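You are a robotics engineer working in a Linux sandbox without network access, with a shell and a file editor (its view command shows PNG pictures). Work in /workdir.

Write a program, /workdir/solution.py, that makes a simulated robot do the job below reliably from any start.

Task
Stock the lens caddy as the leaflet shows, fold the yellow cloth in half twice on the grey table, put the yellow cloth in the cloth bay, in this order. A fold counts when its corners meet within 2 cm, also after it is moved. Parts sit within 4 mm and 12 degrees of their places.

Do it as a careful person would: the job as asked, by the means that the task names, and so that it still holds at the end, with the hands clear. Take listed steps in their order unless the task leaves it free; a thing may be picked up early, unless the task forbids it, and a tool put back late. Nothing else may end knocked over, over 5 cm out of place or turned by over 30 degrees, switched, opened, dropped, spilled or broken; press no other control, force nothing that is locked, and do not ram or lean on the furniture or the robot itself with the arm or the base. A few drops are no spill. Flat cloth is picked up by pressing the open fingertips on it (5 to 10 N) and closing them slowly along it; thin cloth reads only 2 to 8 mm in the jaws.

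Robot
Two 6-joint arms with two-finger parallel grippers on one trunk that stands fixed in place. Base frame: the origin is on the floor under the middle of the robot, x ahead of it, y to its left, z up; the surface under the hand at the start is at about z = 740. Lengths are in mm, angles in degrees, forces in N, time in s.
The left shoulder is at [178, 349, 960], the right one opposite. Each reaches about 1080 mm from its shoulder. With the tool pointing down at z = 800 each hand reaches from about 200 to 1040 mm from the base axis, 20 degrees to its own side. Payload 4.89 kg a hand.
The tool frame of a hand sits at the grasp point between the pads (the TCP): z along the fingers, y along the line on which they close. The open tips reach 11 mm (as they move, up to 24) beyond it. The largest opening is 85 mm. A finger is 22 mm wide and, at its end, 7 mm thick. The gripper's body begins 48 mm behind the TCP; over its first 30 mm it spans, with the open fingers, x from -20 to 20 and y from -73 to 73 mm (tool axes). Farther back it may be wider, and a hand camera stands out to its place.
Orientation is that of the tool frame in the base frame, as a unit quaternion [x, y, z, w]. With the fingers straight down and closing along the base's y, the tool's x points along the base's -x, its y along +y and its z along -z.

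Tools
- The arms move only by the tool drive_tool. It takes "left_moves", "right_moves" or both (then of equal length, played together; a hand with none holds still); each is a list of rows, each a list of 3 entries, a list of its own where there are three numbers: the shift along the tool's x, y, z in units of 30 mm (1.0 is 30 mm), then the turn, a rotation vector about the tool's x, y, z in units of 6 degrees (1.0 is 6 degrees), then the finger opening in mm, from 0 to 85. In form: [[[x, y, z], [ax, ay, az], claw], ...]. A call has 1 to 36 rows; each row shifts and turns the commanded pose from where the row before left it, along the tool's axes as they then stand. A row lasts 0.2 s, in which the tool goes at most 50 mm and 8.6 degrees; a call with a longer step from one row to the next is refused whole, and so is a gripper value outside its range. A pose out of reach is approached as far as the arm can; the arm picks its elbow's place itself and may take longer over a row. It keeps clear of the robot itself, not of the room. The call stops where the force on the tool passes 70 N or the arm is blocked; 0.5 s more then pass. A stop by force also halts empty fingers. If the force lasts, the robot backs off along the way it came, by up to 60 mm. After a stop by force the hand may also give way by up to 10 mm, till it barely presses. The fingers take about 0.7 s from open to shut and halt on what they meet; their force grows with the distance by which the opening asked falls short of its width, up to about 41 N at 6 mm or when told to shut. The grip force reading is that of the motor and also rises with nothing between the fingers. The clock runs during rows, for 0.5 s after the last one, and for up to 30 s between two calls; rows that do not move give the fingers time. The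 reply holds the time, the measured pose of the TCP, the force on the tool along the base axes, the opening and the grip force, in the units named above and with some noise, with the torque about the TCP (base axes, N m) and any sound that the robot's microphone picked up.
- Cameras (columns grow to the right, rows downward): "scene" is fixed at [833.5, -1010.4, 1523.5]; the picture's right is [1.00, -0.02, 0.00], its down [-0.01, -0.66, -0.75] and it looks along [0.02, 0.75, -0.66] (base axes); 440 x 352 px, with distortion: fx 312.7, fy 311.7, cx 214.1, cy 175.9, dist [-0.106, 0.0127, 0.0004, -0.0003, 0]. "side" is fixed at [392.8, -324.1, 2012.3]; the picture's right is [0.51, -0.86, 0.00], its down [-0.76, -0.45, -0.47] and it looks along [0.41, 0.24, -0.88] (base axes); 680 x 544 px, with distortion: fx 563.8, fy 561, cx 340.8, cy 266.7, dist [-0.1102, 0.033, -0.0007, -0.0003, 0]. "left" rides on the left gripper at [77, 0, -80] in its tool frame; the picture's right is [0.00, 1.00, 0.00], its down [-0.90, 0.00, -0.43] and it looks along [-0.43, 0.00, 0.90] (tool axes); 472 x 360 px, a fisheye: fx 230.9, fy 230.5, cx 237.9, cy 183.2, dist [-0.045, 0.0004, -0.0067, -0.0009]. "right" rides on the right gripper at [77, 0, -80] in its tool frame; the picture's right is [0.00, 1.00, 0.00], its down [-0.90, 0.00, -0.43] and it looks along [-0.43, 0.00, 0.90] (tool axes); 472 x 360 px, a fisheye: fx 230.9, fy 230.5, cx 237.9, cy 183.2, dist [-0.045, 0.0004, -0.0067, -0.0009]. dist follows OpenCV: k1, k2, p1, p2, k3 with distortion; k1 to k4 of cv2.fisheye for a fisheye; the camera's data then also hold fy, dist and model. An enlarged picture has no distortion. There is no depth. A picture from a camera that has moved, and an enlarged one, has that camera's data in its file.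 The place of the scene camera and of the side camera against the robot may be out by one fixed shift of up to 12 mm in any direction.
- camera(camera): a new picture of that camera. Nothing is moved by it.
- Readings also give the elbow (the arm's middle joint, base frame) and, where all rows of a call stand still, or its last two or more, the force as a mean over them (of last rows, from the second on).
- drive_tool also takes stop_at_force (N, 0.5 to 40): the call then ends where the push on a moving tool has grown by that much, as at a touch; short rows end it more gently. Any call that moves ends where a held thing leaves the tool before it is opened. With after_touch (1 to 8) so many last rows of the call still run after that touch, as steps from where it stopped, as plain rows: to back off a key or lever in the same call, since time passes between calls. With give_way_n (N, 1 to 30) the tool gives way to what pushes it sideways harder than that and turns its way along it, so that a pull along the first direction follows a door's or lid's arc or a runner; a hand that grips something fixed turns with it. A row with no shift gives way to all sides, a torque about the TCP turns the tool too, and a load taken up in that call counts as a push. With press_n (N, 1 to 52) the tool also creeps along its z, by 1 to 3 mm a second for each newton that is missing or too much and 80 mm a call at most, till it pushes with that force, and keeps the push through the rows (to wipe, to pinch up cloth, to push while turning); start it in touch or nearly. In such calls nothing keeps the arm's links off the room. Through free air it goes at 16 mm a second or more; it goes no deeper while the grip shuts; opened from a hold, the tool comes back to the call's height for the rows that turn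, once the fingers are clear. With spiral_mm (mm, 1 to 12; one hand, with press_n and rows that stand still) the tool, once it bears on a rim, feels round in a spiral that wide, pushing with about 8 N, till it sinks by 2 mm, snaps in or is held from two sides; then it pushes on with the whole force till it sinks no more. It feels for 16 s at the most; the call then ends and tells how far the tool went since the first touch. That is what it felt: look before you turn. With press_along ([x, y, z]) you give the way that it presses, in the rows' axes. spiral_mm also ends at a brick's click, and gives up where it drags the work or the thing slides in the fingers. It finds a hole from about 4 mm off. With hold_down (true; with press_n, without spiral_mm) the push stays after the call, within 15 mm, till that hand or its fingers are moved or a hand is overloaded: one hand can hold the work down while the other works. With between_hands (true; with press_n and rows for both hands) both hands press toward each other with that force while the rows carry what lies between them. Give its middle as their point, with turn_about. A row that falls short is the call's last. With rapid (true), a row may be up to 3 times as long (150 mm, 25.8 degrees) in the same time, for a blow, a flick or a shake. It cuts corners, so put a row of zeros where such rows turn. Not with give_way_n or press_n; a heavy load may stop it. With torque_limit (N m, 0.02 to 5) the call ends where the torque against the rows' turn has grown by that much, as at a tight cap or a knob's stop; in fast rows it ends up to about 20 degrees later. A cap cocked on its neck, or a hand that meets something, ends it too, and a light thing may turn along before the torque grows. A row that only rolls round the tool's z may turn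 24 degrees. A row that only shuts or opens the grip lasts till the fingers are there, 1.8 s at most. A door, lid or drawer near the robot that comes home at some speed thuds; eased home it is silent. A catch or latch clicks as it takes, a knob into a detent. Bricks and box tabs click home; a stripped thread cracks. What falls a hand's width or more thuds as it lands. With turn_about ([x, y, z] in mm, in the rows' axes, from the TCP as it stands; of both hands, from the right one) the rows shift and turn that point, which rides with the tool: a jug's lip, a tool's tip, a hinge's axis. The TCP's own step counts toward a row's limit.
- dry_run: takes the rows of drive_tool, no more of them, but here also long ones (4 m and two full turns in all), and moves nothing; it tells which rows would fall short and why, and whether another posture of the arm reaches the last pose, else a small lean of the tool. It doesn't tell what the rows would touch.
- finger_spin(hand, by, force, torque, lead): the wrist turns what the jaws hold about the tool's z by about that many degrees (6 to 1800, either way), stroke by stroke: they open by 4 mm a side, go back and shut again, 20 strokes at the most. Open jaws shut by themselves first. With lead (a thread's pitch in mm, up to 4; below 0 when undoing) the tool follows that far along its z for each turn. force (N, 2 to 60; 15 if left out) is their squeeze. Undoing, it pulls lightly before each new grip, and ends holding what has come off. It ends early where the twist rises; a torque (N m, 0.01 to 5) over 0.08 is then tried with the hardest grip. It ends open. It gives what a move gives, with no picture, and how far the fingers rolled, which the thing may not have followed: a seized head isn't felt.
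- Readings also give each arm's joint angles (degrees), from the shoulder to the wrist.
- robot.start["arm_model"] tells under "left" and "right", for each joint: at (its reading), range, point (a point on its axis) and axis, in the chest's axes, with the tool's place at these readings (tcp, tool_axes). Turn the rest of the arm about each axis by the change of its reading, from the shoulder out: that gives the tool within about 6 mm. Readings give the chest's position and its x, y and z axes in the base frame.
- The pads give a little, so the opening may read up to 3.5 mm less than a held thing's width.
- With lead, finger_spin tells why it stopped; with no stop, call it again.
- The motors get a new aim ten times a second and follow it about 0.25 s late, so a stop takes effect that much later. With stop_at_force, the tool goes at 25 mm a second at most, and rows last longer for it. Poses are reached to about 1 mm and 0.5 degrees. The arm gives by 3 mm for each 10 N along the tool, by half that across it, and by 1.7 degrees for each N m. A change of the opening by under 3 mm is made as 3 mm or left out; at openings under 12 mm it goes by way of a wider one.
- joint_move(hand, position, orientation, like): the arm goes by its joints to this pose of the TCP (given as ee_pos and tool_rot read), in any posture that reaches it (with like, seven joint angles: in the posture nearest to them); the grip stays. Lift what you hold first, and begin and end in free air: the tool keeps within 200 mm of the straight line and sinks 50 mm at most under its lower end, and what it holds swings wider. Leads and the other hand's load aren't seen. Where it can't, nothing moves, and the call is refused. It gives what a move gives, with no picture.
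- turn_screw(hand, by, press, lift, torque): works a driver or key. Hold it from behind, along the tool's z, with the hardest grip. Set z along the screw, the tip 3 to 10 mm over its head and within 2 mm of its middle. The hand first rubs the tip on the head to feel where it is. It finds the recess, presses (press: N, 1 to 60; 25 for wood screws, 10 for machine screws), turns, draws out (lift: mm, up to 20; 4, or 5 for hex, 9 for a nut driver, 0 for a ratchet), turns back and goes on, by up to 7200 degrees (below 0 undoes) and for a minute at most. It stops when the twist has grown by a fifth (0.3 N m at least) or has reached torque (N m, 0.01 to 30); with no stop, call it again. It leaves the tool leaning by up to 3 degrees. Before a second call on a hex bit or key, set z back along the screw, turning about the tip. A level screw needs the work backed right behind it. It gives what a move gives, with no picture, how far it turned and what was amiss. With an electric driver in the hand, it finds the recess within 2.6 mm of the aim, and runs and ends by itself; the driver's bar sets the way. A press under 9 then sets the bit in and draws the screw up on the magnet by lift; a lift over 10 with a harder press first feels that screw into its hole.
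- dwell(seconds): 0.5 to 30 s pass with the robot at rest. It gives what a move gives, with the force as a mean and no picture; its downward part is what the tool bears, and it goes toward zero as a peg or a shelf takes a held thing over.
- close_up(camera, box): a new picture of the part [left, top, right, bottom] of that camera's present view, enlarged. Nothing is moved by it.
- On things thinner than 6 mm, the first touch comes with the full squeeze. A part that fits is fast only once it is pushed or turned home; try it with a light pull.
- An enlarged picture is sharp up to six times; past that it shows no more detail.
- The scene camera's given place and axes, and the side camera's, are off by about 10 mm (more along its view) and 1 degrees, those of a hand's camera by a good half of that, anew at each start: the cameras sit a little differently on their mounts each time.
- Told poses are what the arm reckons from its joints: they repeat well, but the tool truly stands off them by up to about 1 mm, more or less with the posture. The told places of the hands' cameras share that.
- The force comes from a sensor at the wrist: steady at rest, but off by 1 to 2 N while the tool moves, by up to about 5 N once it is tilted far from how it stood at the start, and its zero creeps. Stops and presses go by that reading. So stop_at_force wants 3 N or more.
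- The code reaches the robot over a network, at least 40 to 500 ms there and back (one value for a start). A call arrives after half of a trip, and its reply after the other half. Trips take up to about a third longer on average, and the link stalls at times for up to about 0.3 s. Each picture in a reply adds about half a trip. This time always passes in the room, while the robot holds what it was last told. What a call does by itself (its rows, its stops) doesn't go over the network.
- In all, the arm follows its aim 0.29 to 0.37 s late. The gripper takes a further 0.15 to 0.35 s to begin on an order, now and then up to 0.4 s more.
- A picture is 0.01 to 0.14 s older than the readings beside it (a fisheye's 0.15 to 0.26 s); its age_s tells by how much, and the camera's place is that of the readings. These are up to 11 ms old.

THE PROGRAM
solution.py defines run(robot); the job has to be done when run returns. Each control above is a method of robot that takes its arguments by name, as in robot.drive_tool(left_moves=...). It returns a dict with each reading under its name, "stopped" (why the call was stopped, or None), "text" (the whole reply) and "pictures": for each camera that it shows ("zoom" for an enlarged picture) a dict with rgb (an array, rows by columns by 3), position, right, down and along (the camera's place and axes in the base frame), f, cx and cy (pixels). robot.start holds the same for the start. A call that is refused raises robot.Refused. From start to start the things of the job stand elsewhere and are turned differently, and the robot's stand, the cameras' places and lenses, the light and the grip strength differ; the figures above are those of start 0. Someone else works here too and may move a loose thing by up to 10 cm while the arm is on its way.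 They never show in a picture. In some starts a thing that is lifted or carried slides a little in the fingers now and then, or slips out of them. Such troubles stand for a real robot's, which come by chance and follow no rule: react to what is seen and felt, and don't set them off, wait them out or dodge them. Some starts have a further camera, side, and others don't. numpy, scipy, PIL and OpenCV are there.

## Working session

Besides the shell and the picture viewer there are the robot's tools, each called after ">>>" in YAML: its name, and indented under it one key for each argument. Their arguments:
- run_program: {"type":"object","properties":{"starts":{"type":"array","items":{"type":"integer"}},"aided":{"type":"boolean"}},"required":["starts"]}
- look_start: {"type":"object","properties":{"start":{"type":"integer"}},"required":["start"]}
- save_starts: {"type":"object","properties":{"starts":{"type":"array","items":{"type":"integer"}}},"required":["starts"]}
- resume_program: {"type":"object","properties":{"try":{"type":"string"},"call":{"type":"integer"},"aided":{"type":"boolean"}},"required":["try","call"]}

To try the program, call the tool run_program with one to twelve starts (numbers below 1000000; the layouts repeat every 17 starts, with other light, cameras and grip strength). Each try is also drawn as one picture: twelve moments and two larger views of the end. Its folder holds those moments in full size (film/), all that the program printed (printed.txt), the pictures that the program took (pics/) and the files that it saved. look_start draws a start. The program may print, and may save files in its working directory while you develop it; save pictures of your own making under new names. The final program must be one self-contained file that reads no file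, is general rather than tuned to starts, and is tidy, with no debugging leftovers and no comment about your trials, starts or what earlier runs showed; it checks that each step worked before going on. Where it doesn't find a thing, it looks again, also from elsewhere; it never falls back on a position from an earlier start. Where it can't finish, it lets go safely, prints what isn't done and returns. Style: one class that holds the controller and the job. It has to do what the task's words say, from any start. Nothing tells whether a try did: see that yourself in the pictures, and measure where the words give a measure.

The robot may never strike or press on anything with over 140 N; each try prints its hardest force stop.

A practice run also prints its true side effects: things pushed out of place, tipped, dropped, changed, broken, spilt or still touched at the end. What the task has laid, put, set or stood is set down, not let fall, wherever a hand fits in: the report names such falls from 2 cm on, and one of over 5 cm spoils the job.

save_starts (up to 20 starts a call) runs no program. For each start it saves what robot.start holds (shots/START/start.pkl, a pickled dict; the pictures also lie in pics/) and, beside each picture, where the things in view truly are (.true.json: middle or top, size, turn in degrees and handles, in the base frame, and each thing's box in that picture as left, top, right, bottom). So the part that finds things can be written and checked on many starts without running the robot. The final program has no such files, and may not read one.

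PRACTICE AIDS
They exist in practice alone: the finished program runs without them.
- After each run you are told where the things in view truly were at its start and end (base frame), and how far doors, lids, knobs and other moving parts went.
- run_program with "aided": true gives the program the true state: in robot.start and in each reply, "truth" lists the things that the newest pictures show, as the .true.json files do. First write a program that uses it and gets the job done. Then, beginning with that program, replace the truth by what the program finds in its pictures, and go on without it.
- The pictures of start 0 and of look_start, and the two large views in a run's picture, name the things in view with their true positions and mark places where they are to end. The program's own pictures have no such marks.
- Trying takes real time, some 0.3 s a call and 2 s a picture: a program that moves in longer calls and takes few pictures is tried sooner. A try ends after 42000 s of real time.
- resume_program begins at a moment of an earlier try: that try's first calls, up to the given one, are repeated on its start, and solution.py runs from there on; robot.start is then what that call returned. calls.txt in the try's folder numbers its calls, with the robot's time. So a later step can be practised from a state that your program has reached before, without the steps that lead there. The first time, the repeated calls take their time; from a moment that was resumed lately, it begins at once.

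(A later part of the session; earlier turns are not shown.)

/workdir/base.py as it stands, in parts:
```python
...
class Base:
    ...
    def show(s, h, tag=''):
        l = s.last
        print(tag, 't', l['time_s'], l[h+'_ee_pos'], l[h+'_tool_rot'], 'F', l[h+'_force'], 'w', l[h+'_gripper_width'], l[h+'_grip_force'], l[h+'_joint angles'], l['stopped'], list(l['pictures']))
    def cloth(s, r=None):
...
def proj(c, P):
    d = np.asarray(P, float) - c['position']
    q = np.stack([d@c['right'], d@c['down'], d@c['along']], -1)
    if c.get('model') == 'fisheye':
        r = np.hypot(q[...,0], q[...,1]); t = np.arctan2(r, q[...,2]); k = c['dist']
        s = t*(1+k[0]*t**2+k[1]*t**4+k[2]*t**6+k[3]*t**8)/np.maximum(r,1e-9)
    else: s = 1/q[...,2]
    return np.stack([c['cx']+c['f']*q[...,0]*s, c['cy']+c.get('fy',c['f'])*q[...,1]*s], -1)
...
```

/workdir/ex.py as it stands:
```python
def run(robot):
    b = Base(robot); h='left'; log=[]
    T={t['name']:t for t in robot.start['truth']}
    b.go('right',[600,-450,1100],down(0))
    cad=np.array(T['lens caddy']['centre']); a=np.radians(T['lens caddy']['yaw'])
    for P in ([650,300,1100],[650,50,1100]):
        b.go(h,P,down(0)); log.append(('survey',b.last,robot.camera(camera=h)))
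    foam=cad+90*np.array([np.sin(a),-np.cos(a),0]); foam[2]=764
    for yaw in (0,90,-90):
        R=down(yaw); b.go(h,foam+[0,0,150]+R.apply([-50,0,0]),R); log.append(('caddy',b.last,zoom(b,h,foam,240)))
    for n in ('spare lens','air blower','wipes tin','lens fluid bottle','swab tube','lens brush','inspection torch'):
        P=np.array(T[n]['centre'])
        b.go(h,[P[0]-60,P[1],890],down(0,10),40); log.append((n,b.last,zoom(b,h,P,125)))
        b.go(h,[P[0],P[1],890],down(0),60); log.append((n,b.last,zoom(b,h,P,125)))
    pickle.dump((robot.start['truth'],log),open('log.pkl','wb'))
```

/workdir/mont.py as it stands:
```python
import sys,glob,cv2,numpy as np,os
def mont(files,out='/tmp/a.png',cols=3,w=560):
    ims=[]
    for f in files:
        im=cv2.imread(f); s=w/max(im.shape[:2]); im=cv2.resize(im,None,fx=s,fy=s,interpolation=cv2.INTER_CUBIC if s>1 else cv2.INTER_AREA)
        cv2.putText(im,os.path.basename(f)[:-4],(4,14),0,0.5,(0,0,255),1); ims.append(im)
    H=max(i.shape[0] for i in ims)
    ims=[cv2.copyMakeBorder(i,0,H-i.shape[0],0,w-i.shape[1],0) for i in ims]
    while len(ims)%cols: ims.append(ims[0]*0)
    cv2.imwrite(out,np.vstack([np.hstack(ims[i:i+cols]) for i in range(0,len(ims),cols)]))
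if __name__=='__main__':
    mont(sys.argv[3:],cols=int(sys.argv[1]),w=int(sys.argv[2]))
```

View /tmp/a.png

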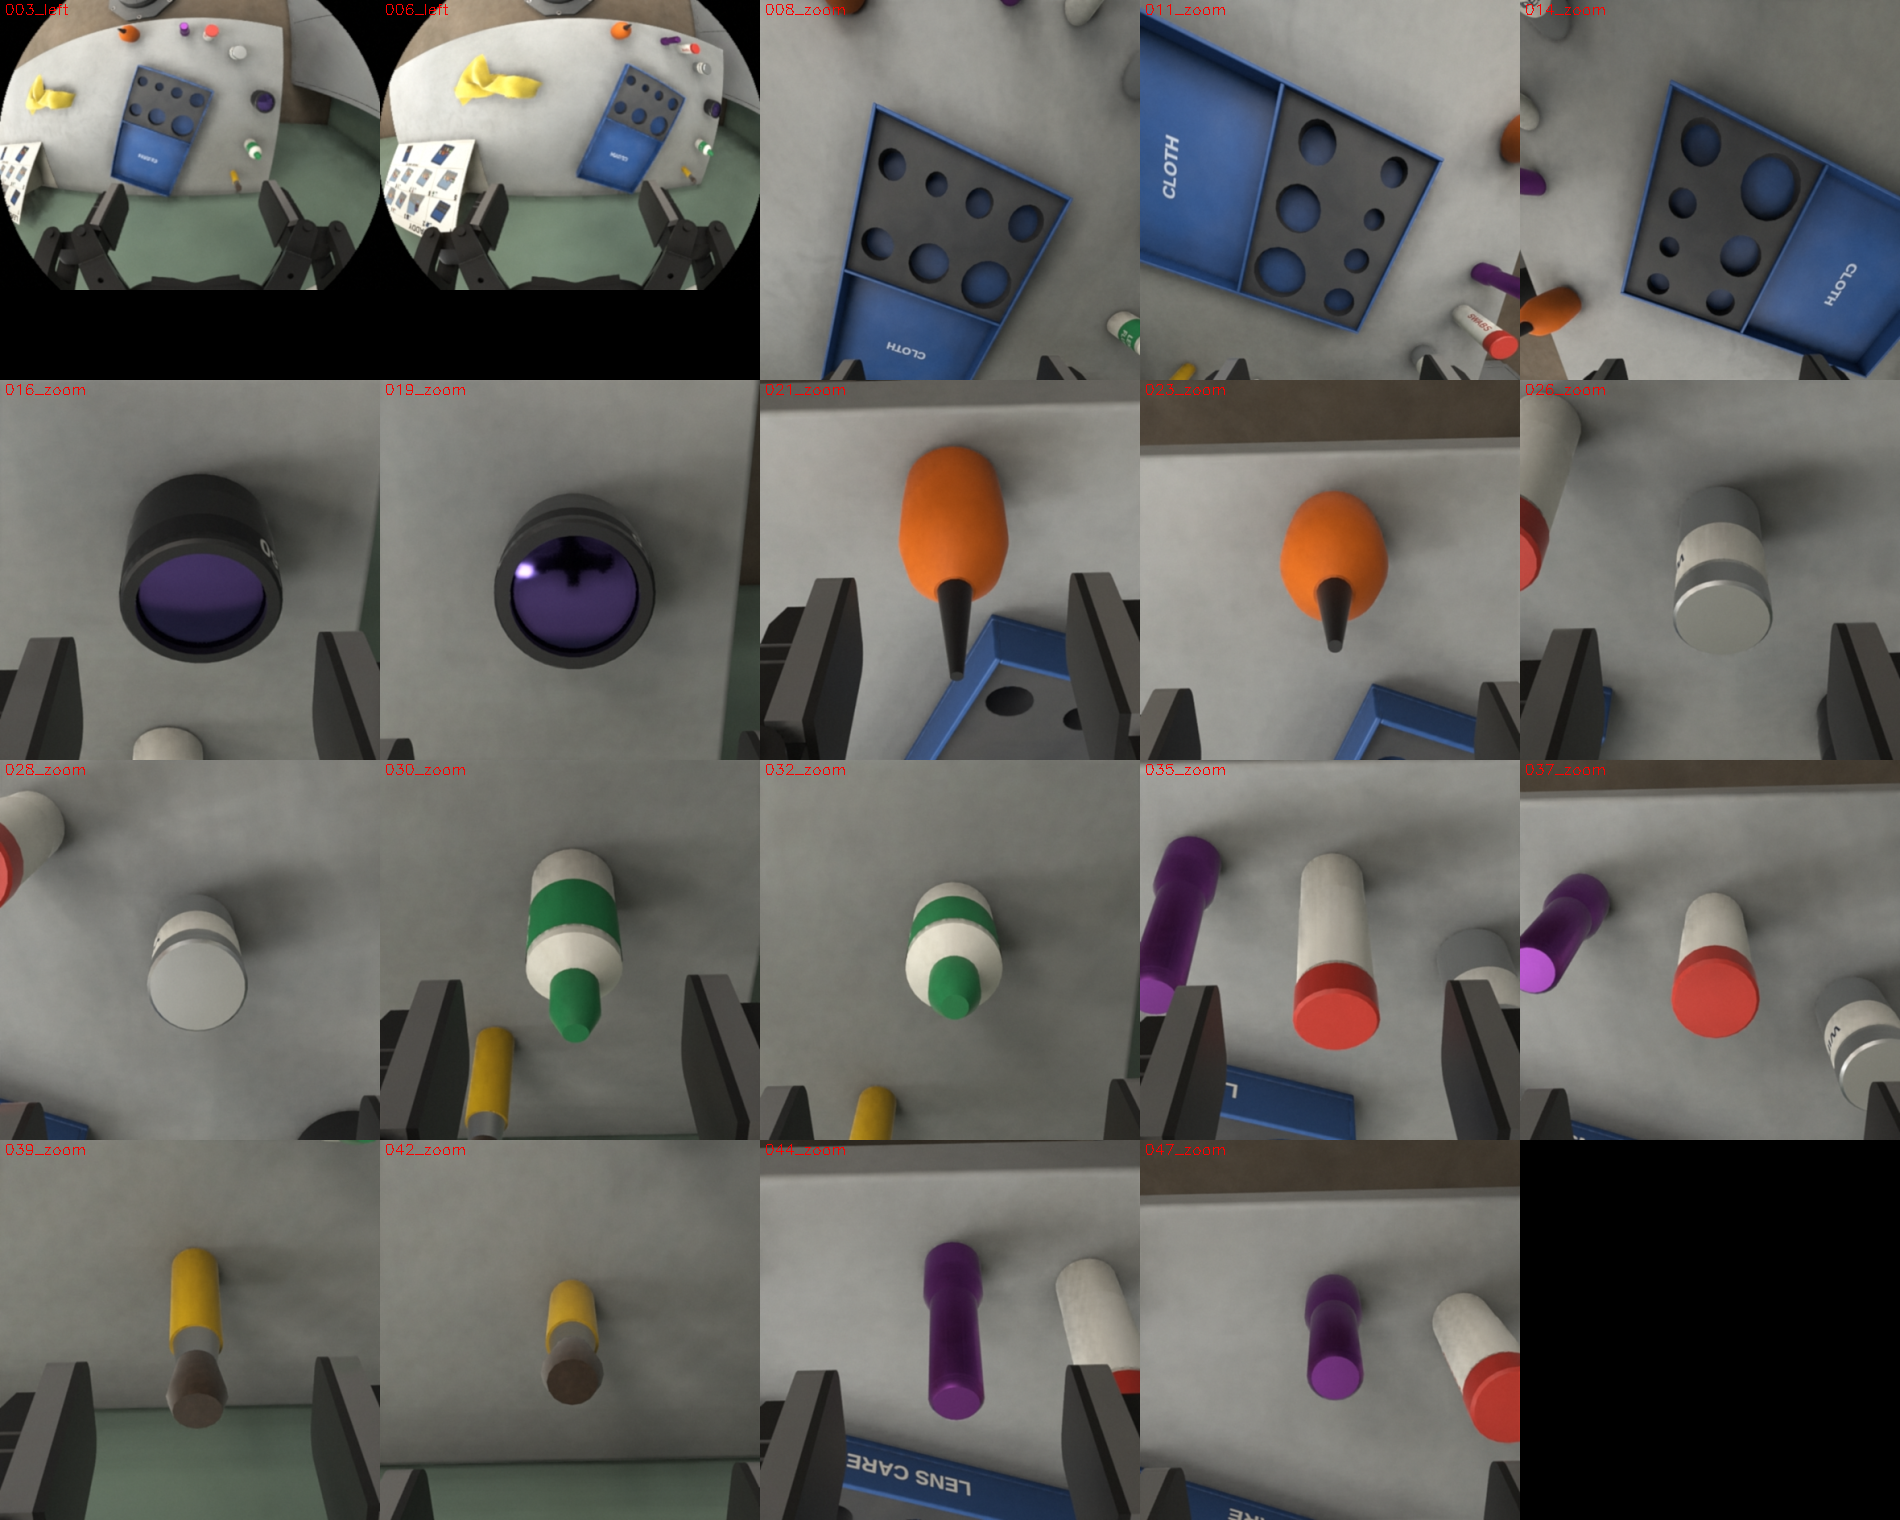

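```bash
cd /workdir
cat > cal0.py <<'EOF'
import pickle,sys,numpy as np,cv2
from base import *
def rect(pic,c,yaw,z,res=0.3):
    u,v=np.meshgrid(np.arange(-100,100,res),np.arange(-10,170,res))
    a=np.radians(yaw); P=np.stack([c[0]+u*np.cos(a)+v*np.sin(a),c[1]+u*np.sin(a)-v*np.cos(a),u*0+z],-1)
    m=proj(pic,P).astype(np.float32); return cv2.remap(pic['rgb'],m[...,0],m[...,1],cv2.INTER_LINEAR)
rows=[]
for s in (7,10):
    T,log=pickle.load(open(f'runs/005_start{s}/log.pkl','rb')); T={t['name']:t for t in T}
    c=T['lens caddy']
    ims=[rect(r['pictures']['zoom'],c['centre'],c['yaw'],762) for n,l,r in log if n=='caddy']
    for im in ims:
        im[:]=np.clip(im*1.8,0,255)
        for k in range(-100,100,20): cv2.putText(im,str(k),(int((k+100)/.3),12),0,.4,(255,255,0)); cv2.line(im,(int((k+100)/.3),0),(int((k+100)/.3),600),(120,120,0))
        for k in range(0,170,20): cv2.putText(im,str(k),(0,int((k+10)/.3)),0,.4,(255,255,0)); cv2.line(im,(0,int((k+10)/.3)),(700,int((k+10)/.3)),(120,120,0))
    rows.append(np.hstack(ims))
cv2.imwrite('/tmp/a.png',np.vstack(rows)[...,::-1])
EOF
python3 cal0.py
```

```text
(no output)
```

View /tmp/a.png

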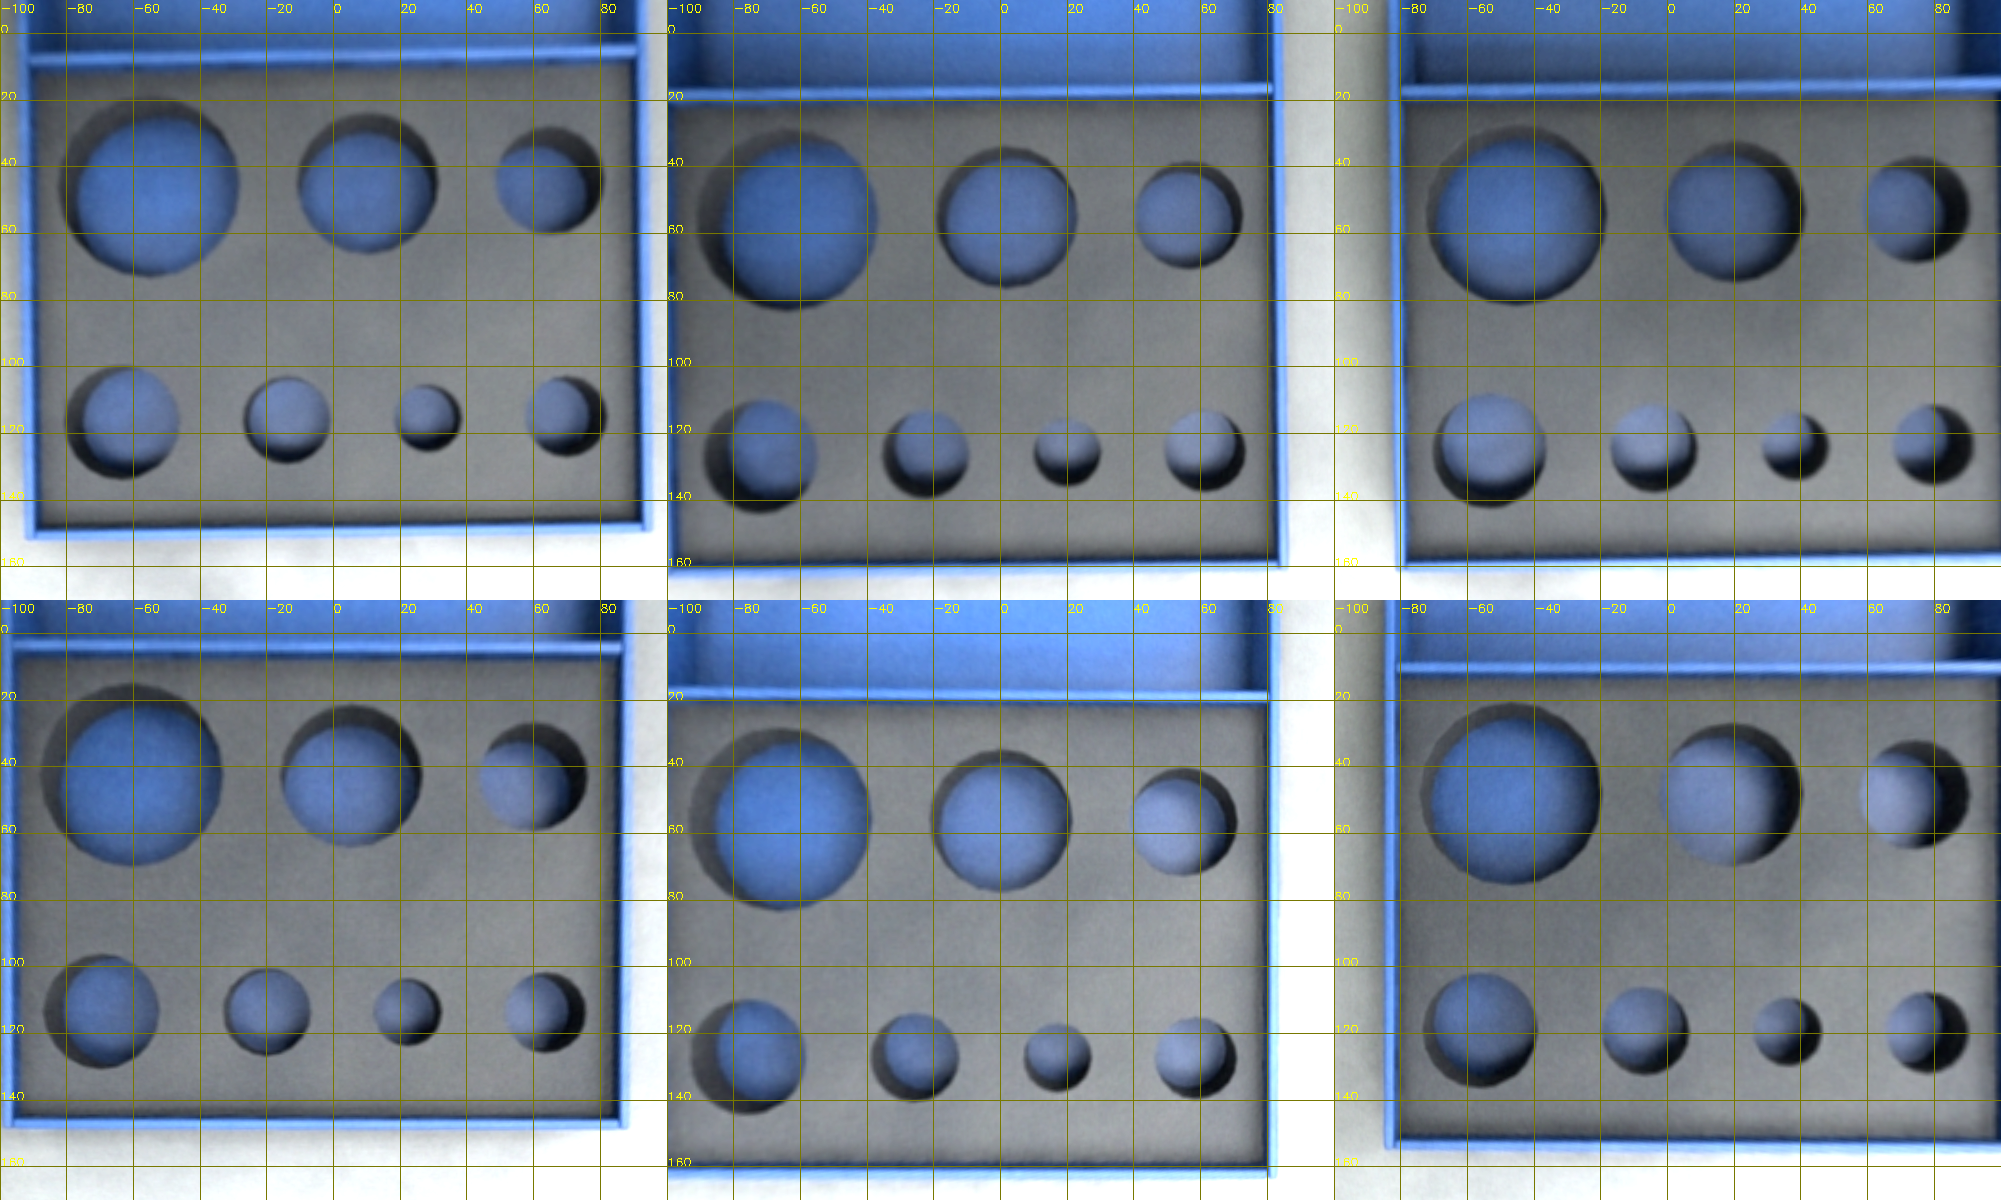

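```bash
cd /workdir; cat > cal1.py <<'EOF'
import pickle,sys,numpy as np,cv2
from base import *
from scipy.optimize import least_squares
from scipy import ndimage as ni
H0=np.array([[-57,50,27],[9.5,50,21],[64,50,16],[-65,121,17],[-15.5,121,13],[27,121,10],[68.5,121,12]],float)
def fix(p,m):
    A=np.array([p['right'],p['down'],p['along']]).T
    U,_,V=np.linalg.svd(A); A=U@V
    B=A@Rot.from_rotvec(np.radians(m[3:])).as_matrix()
    return dict(p,position=p['position']+A@m[:3],right=B[:,0],down=B[:,1],along=B[:,2])
def W(c,u,v,z):
    a=np.radians(c[2]); return np.stack([c[0]+u*np.cos(a)+v*np.sin(a),c[1]+u*np.sin(a)-v*np.cos(a),u*0+z],-1)
def samp(p,P):
    m=proj(p,P).astype(np.float32); return cv2.remap(p['rgb'].astype(np.float32),m[...,0],m[...,1],cv2.INTER_LINEAR,borderMode=cv2.BORDER_REPLICATE)
def coarse(p,c):
    u,v=np.meshgrid(np.arange(-110,110,.5),np.arange(0,170,.5)); im=np.log(samp(p,W(c,u,v,762))+8)
    foam=np.median(im[170:190,60:380].reshape(-1,3),0); d=np.minimum(np.linalg.norm(im-foam,axis=-1),.3)
    T=np.zeros(d.shape,np.float32)
    for a,b,r in H0:
        q=np.hypot(u-a,v-b); T+=((q<r)&(q>r-4))*1.-((q>r)&(q<r+3))
    s=cv2.matchTemplate(d.astype(np.float32),T[36:-36,36:-36],cv2.TM_CCOEFF_NORMED); j,i=np.unravel_index(s.argmax(),s.shape)
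    return (i-36)/2,(j-36)/2
def rims(p,c,H,z,off,w):
    out=[]; th=np.linspace(0,2*np.pi,48,endpoint=False); t=np.arange(-w,w+1.01,.125)
    for k,(a,b,r) in enumerate(H):
        P=W(c,a+off[0]+np.outer(np.cos(th),r+t),b+off[1]+np.outer(np.sin(th),r+t),z)
        im=ni.gaussian_filter(samp(p,P),(0.7,0,0),mode='wrap'); ref=im[:,-8:].mean(1,keepdims=True)
        g=np.linalg.norm(ni.gaussian_filter1d(im/ref,2.5,axis=1,order=1),axis=-1)
        for i in range(len(th)):
            pk=[j for j in range(2,len(t)-4) if g[i,j]>g[i,j-1] and g[i,j]>=g[i,j+1] and g[i,j]>max(.008,.35*g[i].max())]
            if pk: out.append((k,*proj(p,P[i,pk[-1]])))
    return np.array(out)
def back(p,px,z):
    d=np.outer((px[:,0]-p['cx'])/p['f'],p['right'])+np.outer((px[:,1]-p['cy'])/p['f'],p['down'])+p['along']
    return p['position']+d*((z-p['position'][2])/d[:,2])[:,None]
S=[8,7,10,5,16,11]; D=[]
for s in S:
    T,log=pickle.load(open(f'runs/005_start{s}/log.pkl','rb')); T={t['name']:t for t in T}; c=T['lens caddy']; c=np.array([*c['centre'][:2],c['yaw']])
    pics=[r['pictures']['zoom'] for n,l,r in log if n=='caddy']
    D.append((c,pics,[rims(p,c,H0,762,coarse(p,c),3) for p in pics]))
def res(x):
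    H=x[:21].reshape(7,3); z=x[21]; out=[]
    for i,(c0,pics,E) in enumerate(D):
        y=x[22+9*i:31+9*i]; c=c0+y[6:]; out+= [y[:3]/5*.3,y[3:6]/.6*.3,y[6:]/.4*3]
        for p,e in zip(pics,E):
            k=e[:,0].astype(int); P=back(fix(p,y[:6]),e[:,1:],z)
            out.append(np.linalg.norm(P-W(c,H[k,0],H[k,1],z),axis=1)-H[k,2])
    return np.concatenate(out)
x=np.r_[H0.ravel(),762,np.zeros(9*len(S))]
for it in range(2):
    r=least_squares(res,x,loss='soft_l1',f_scale=.2); x=r.x
    np.set_printoptions(precision=2,suppress=True); print(x[:21].reshape(7,3),x[21],np.median(abs(r.fun)));print(x[22:].reshape(-1,9))
    D=[(c,pics,[rims(fix(p,x[22+9*i:28+9*i]),c+x[28+9*i:31+9*i],x[:21].reshape(7,3),x[21],(0,0),1.5) for p in pics]) for i,(c,pics,_) in enumerate(D)]
pickle.dump({s:x[22+9*i:31+9*i] for i,s in enumerate(S)},open('mounts005.pkl','wb'))
EOF
time python3 cal1.py
```

```text
[[-55.07  54.96  26.91]
 [  9.98  54.41  20.89]
 [ 63.96  53.92  15.94]
 [-63.31 125.08  16.97]
 [-14.3  124.55  12.95]
 [ 27.62 124.16   9.96]
 [ 68.66 123.85  11.98]] 763.1136189636043 0.14447834429805084
[[ 1.2   3.24  4.17  0.5  -0.18  0.13 -0.02  1.15  0.  ]
 [-2.23 -8.98 -3.04 -0.12  0.5  -0.23 -0.21 -0.02  0.64]
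 [-2.38 -6.56 -1.26  0.64 -0.3  -0.17  1.82  0.02 -0.72]
 [-3.23  0.42 -7.77  0.37 -0.09 -0.62  2.18  0.05 -0.01]
 [-1.61 -2.78  3.89 -0.23 -0.06 -0.4  -0.93 -0.08  0.21]
 [ 6.64  2.46 -6.56 -0.18  0.16 -0.17 -1.89 -0.04 -0.1 ]]
[[-54.53  55.12  26.68]
 [ 10.01  54.6   20.78]
 [ 63.67  54.22  15.85]
 [-62.88 124.71  16.82]
 [-14.25 124.31  12.87]
 [ 27.43 123.99   9.9 ]
 [ 68.16 123.69  11.88]] 763.1934649804138 0.12351945435409739
[[ 1.37  2.81  5.62  0.52 -0.25  0.21 -0.02  1.19  0.  ]
 [-1.88 -9.42 -1.54 -0.12  0.39 -0.14 -0.25 -0.02  0.6 ]
 [-2.35 -7.1   0.12  0.61 -0.33 -0.06  1.81  0.02 -0.74]
 [-3.96 -0.34 -7.4   0.21  0.05 -0.46  2.17  0.04 -0.01]
 [-1.52 -3.31  5.28 -0.25 -0.11 -0.3  -0.95 -0.07  0.19]
 [ 6.74  1.99 -6.03 -0.27  0.11 -0.11 -1.85 -0.03 -0.09]]
real	0m8.870s
user	0m15.329s
sys	0m0.164s
```

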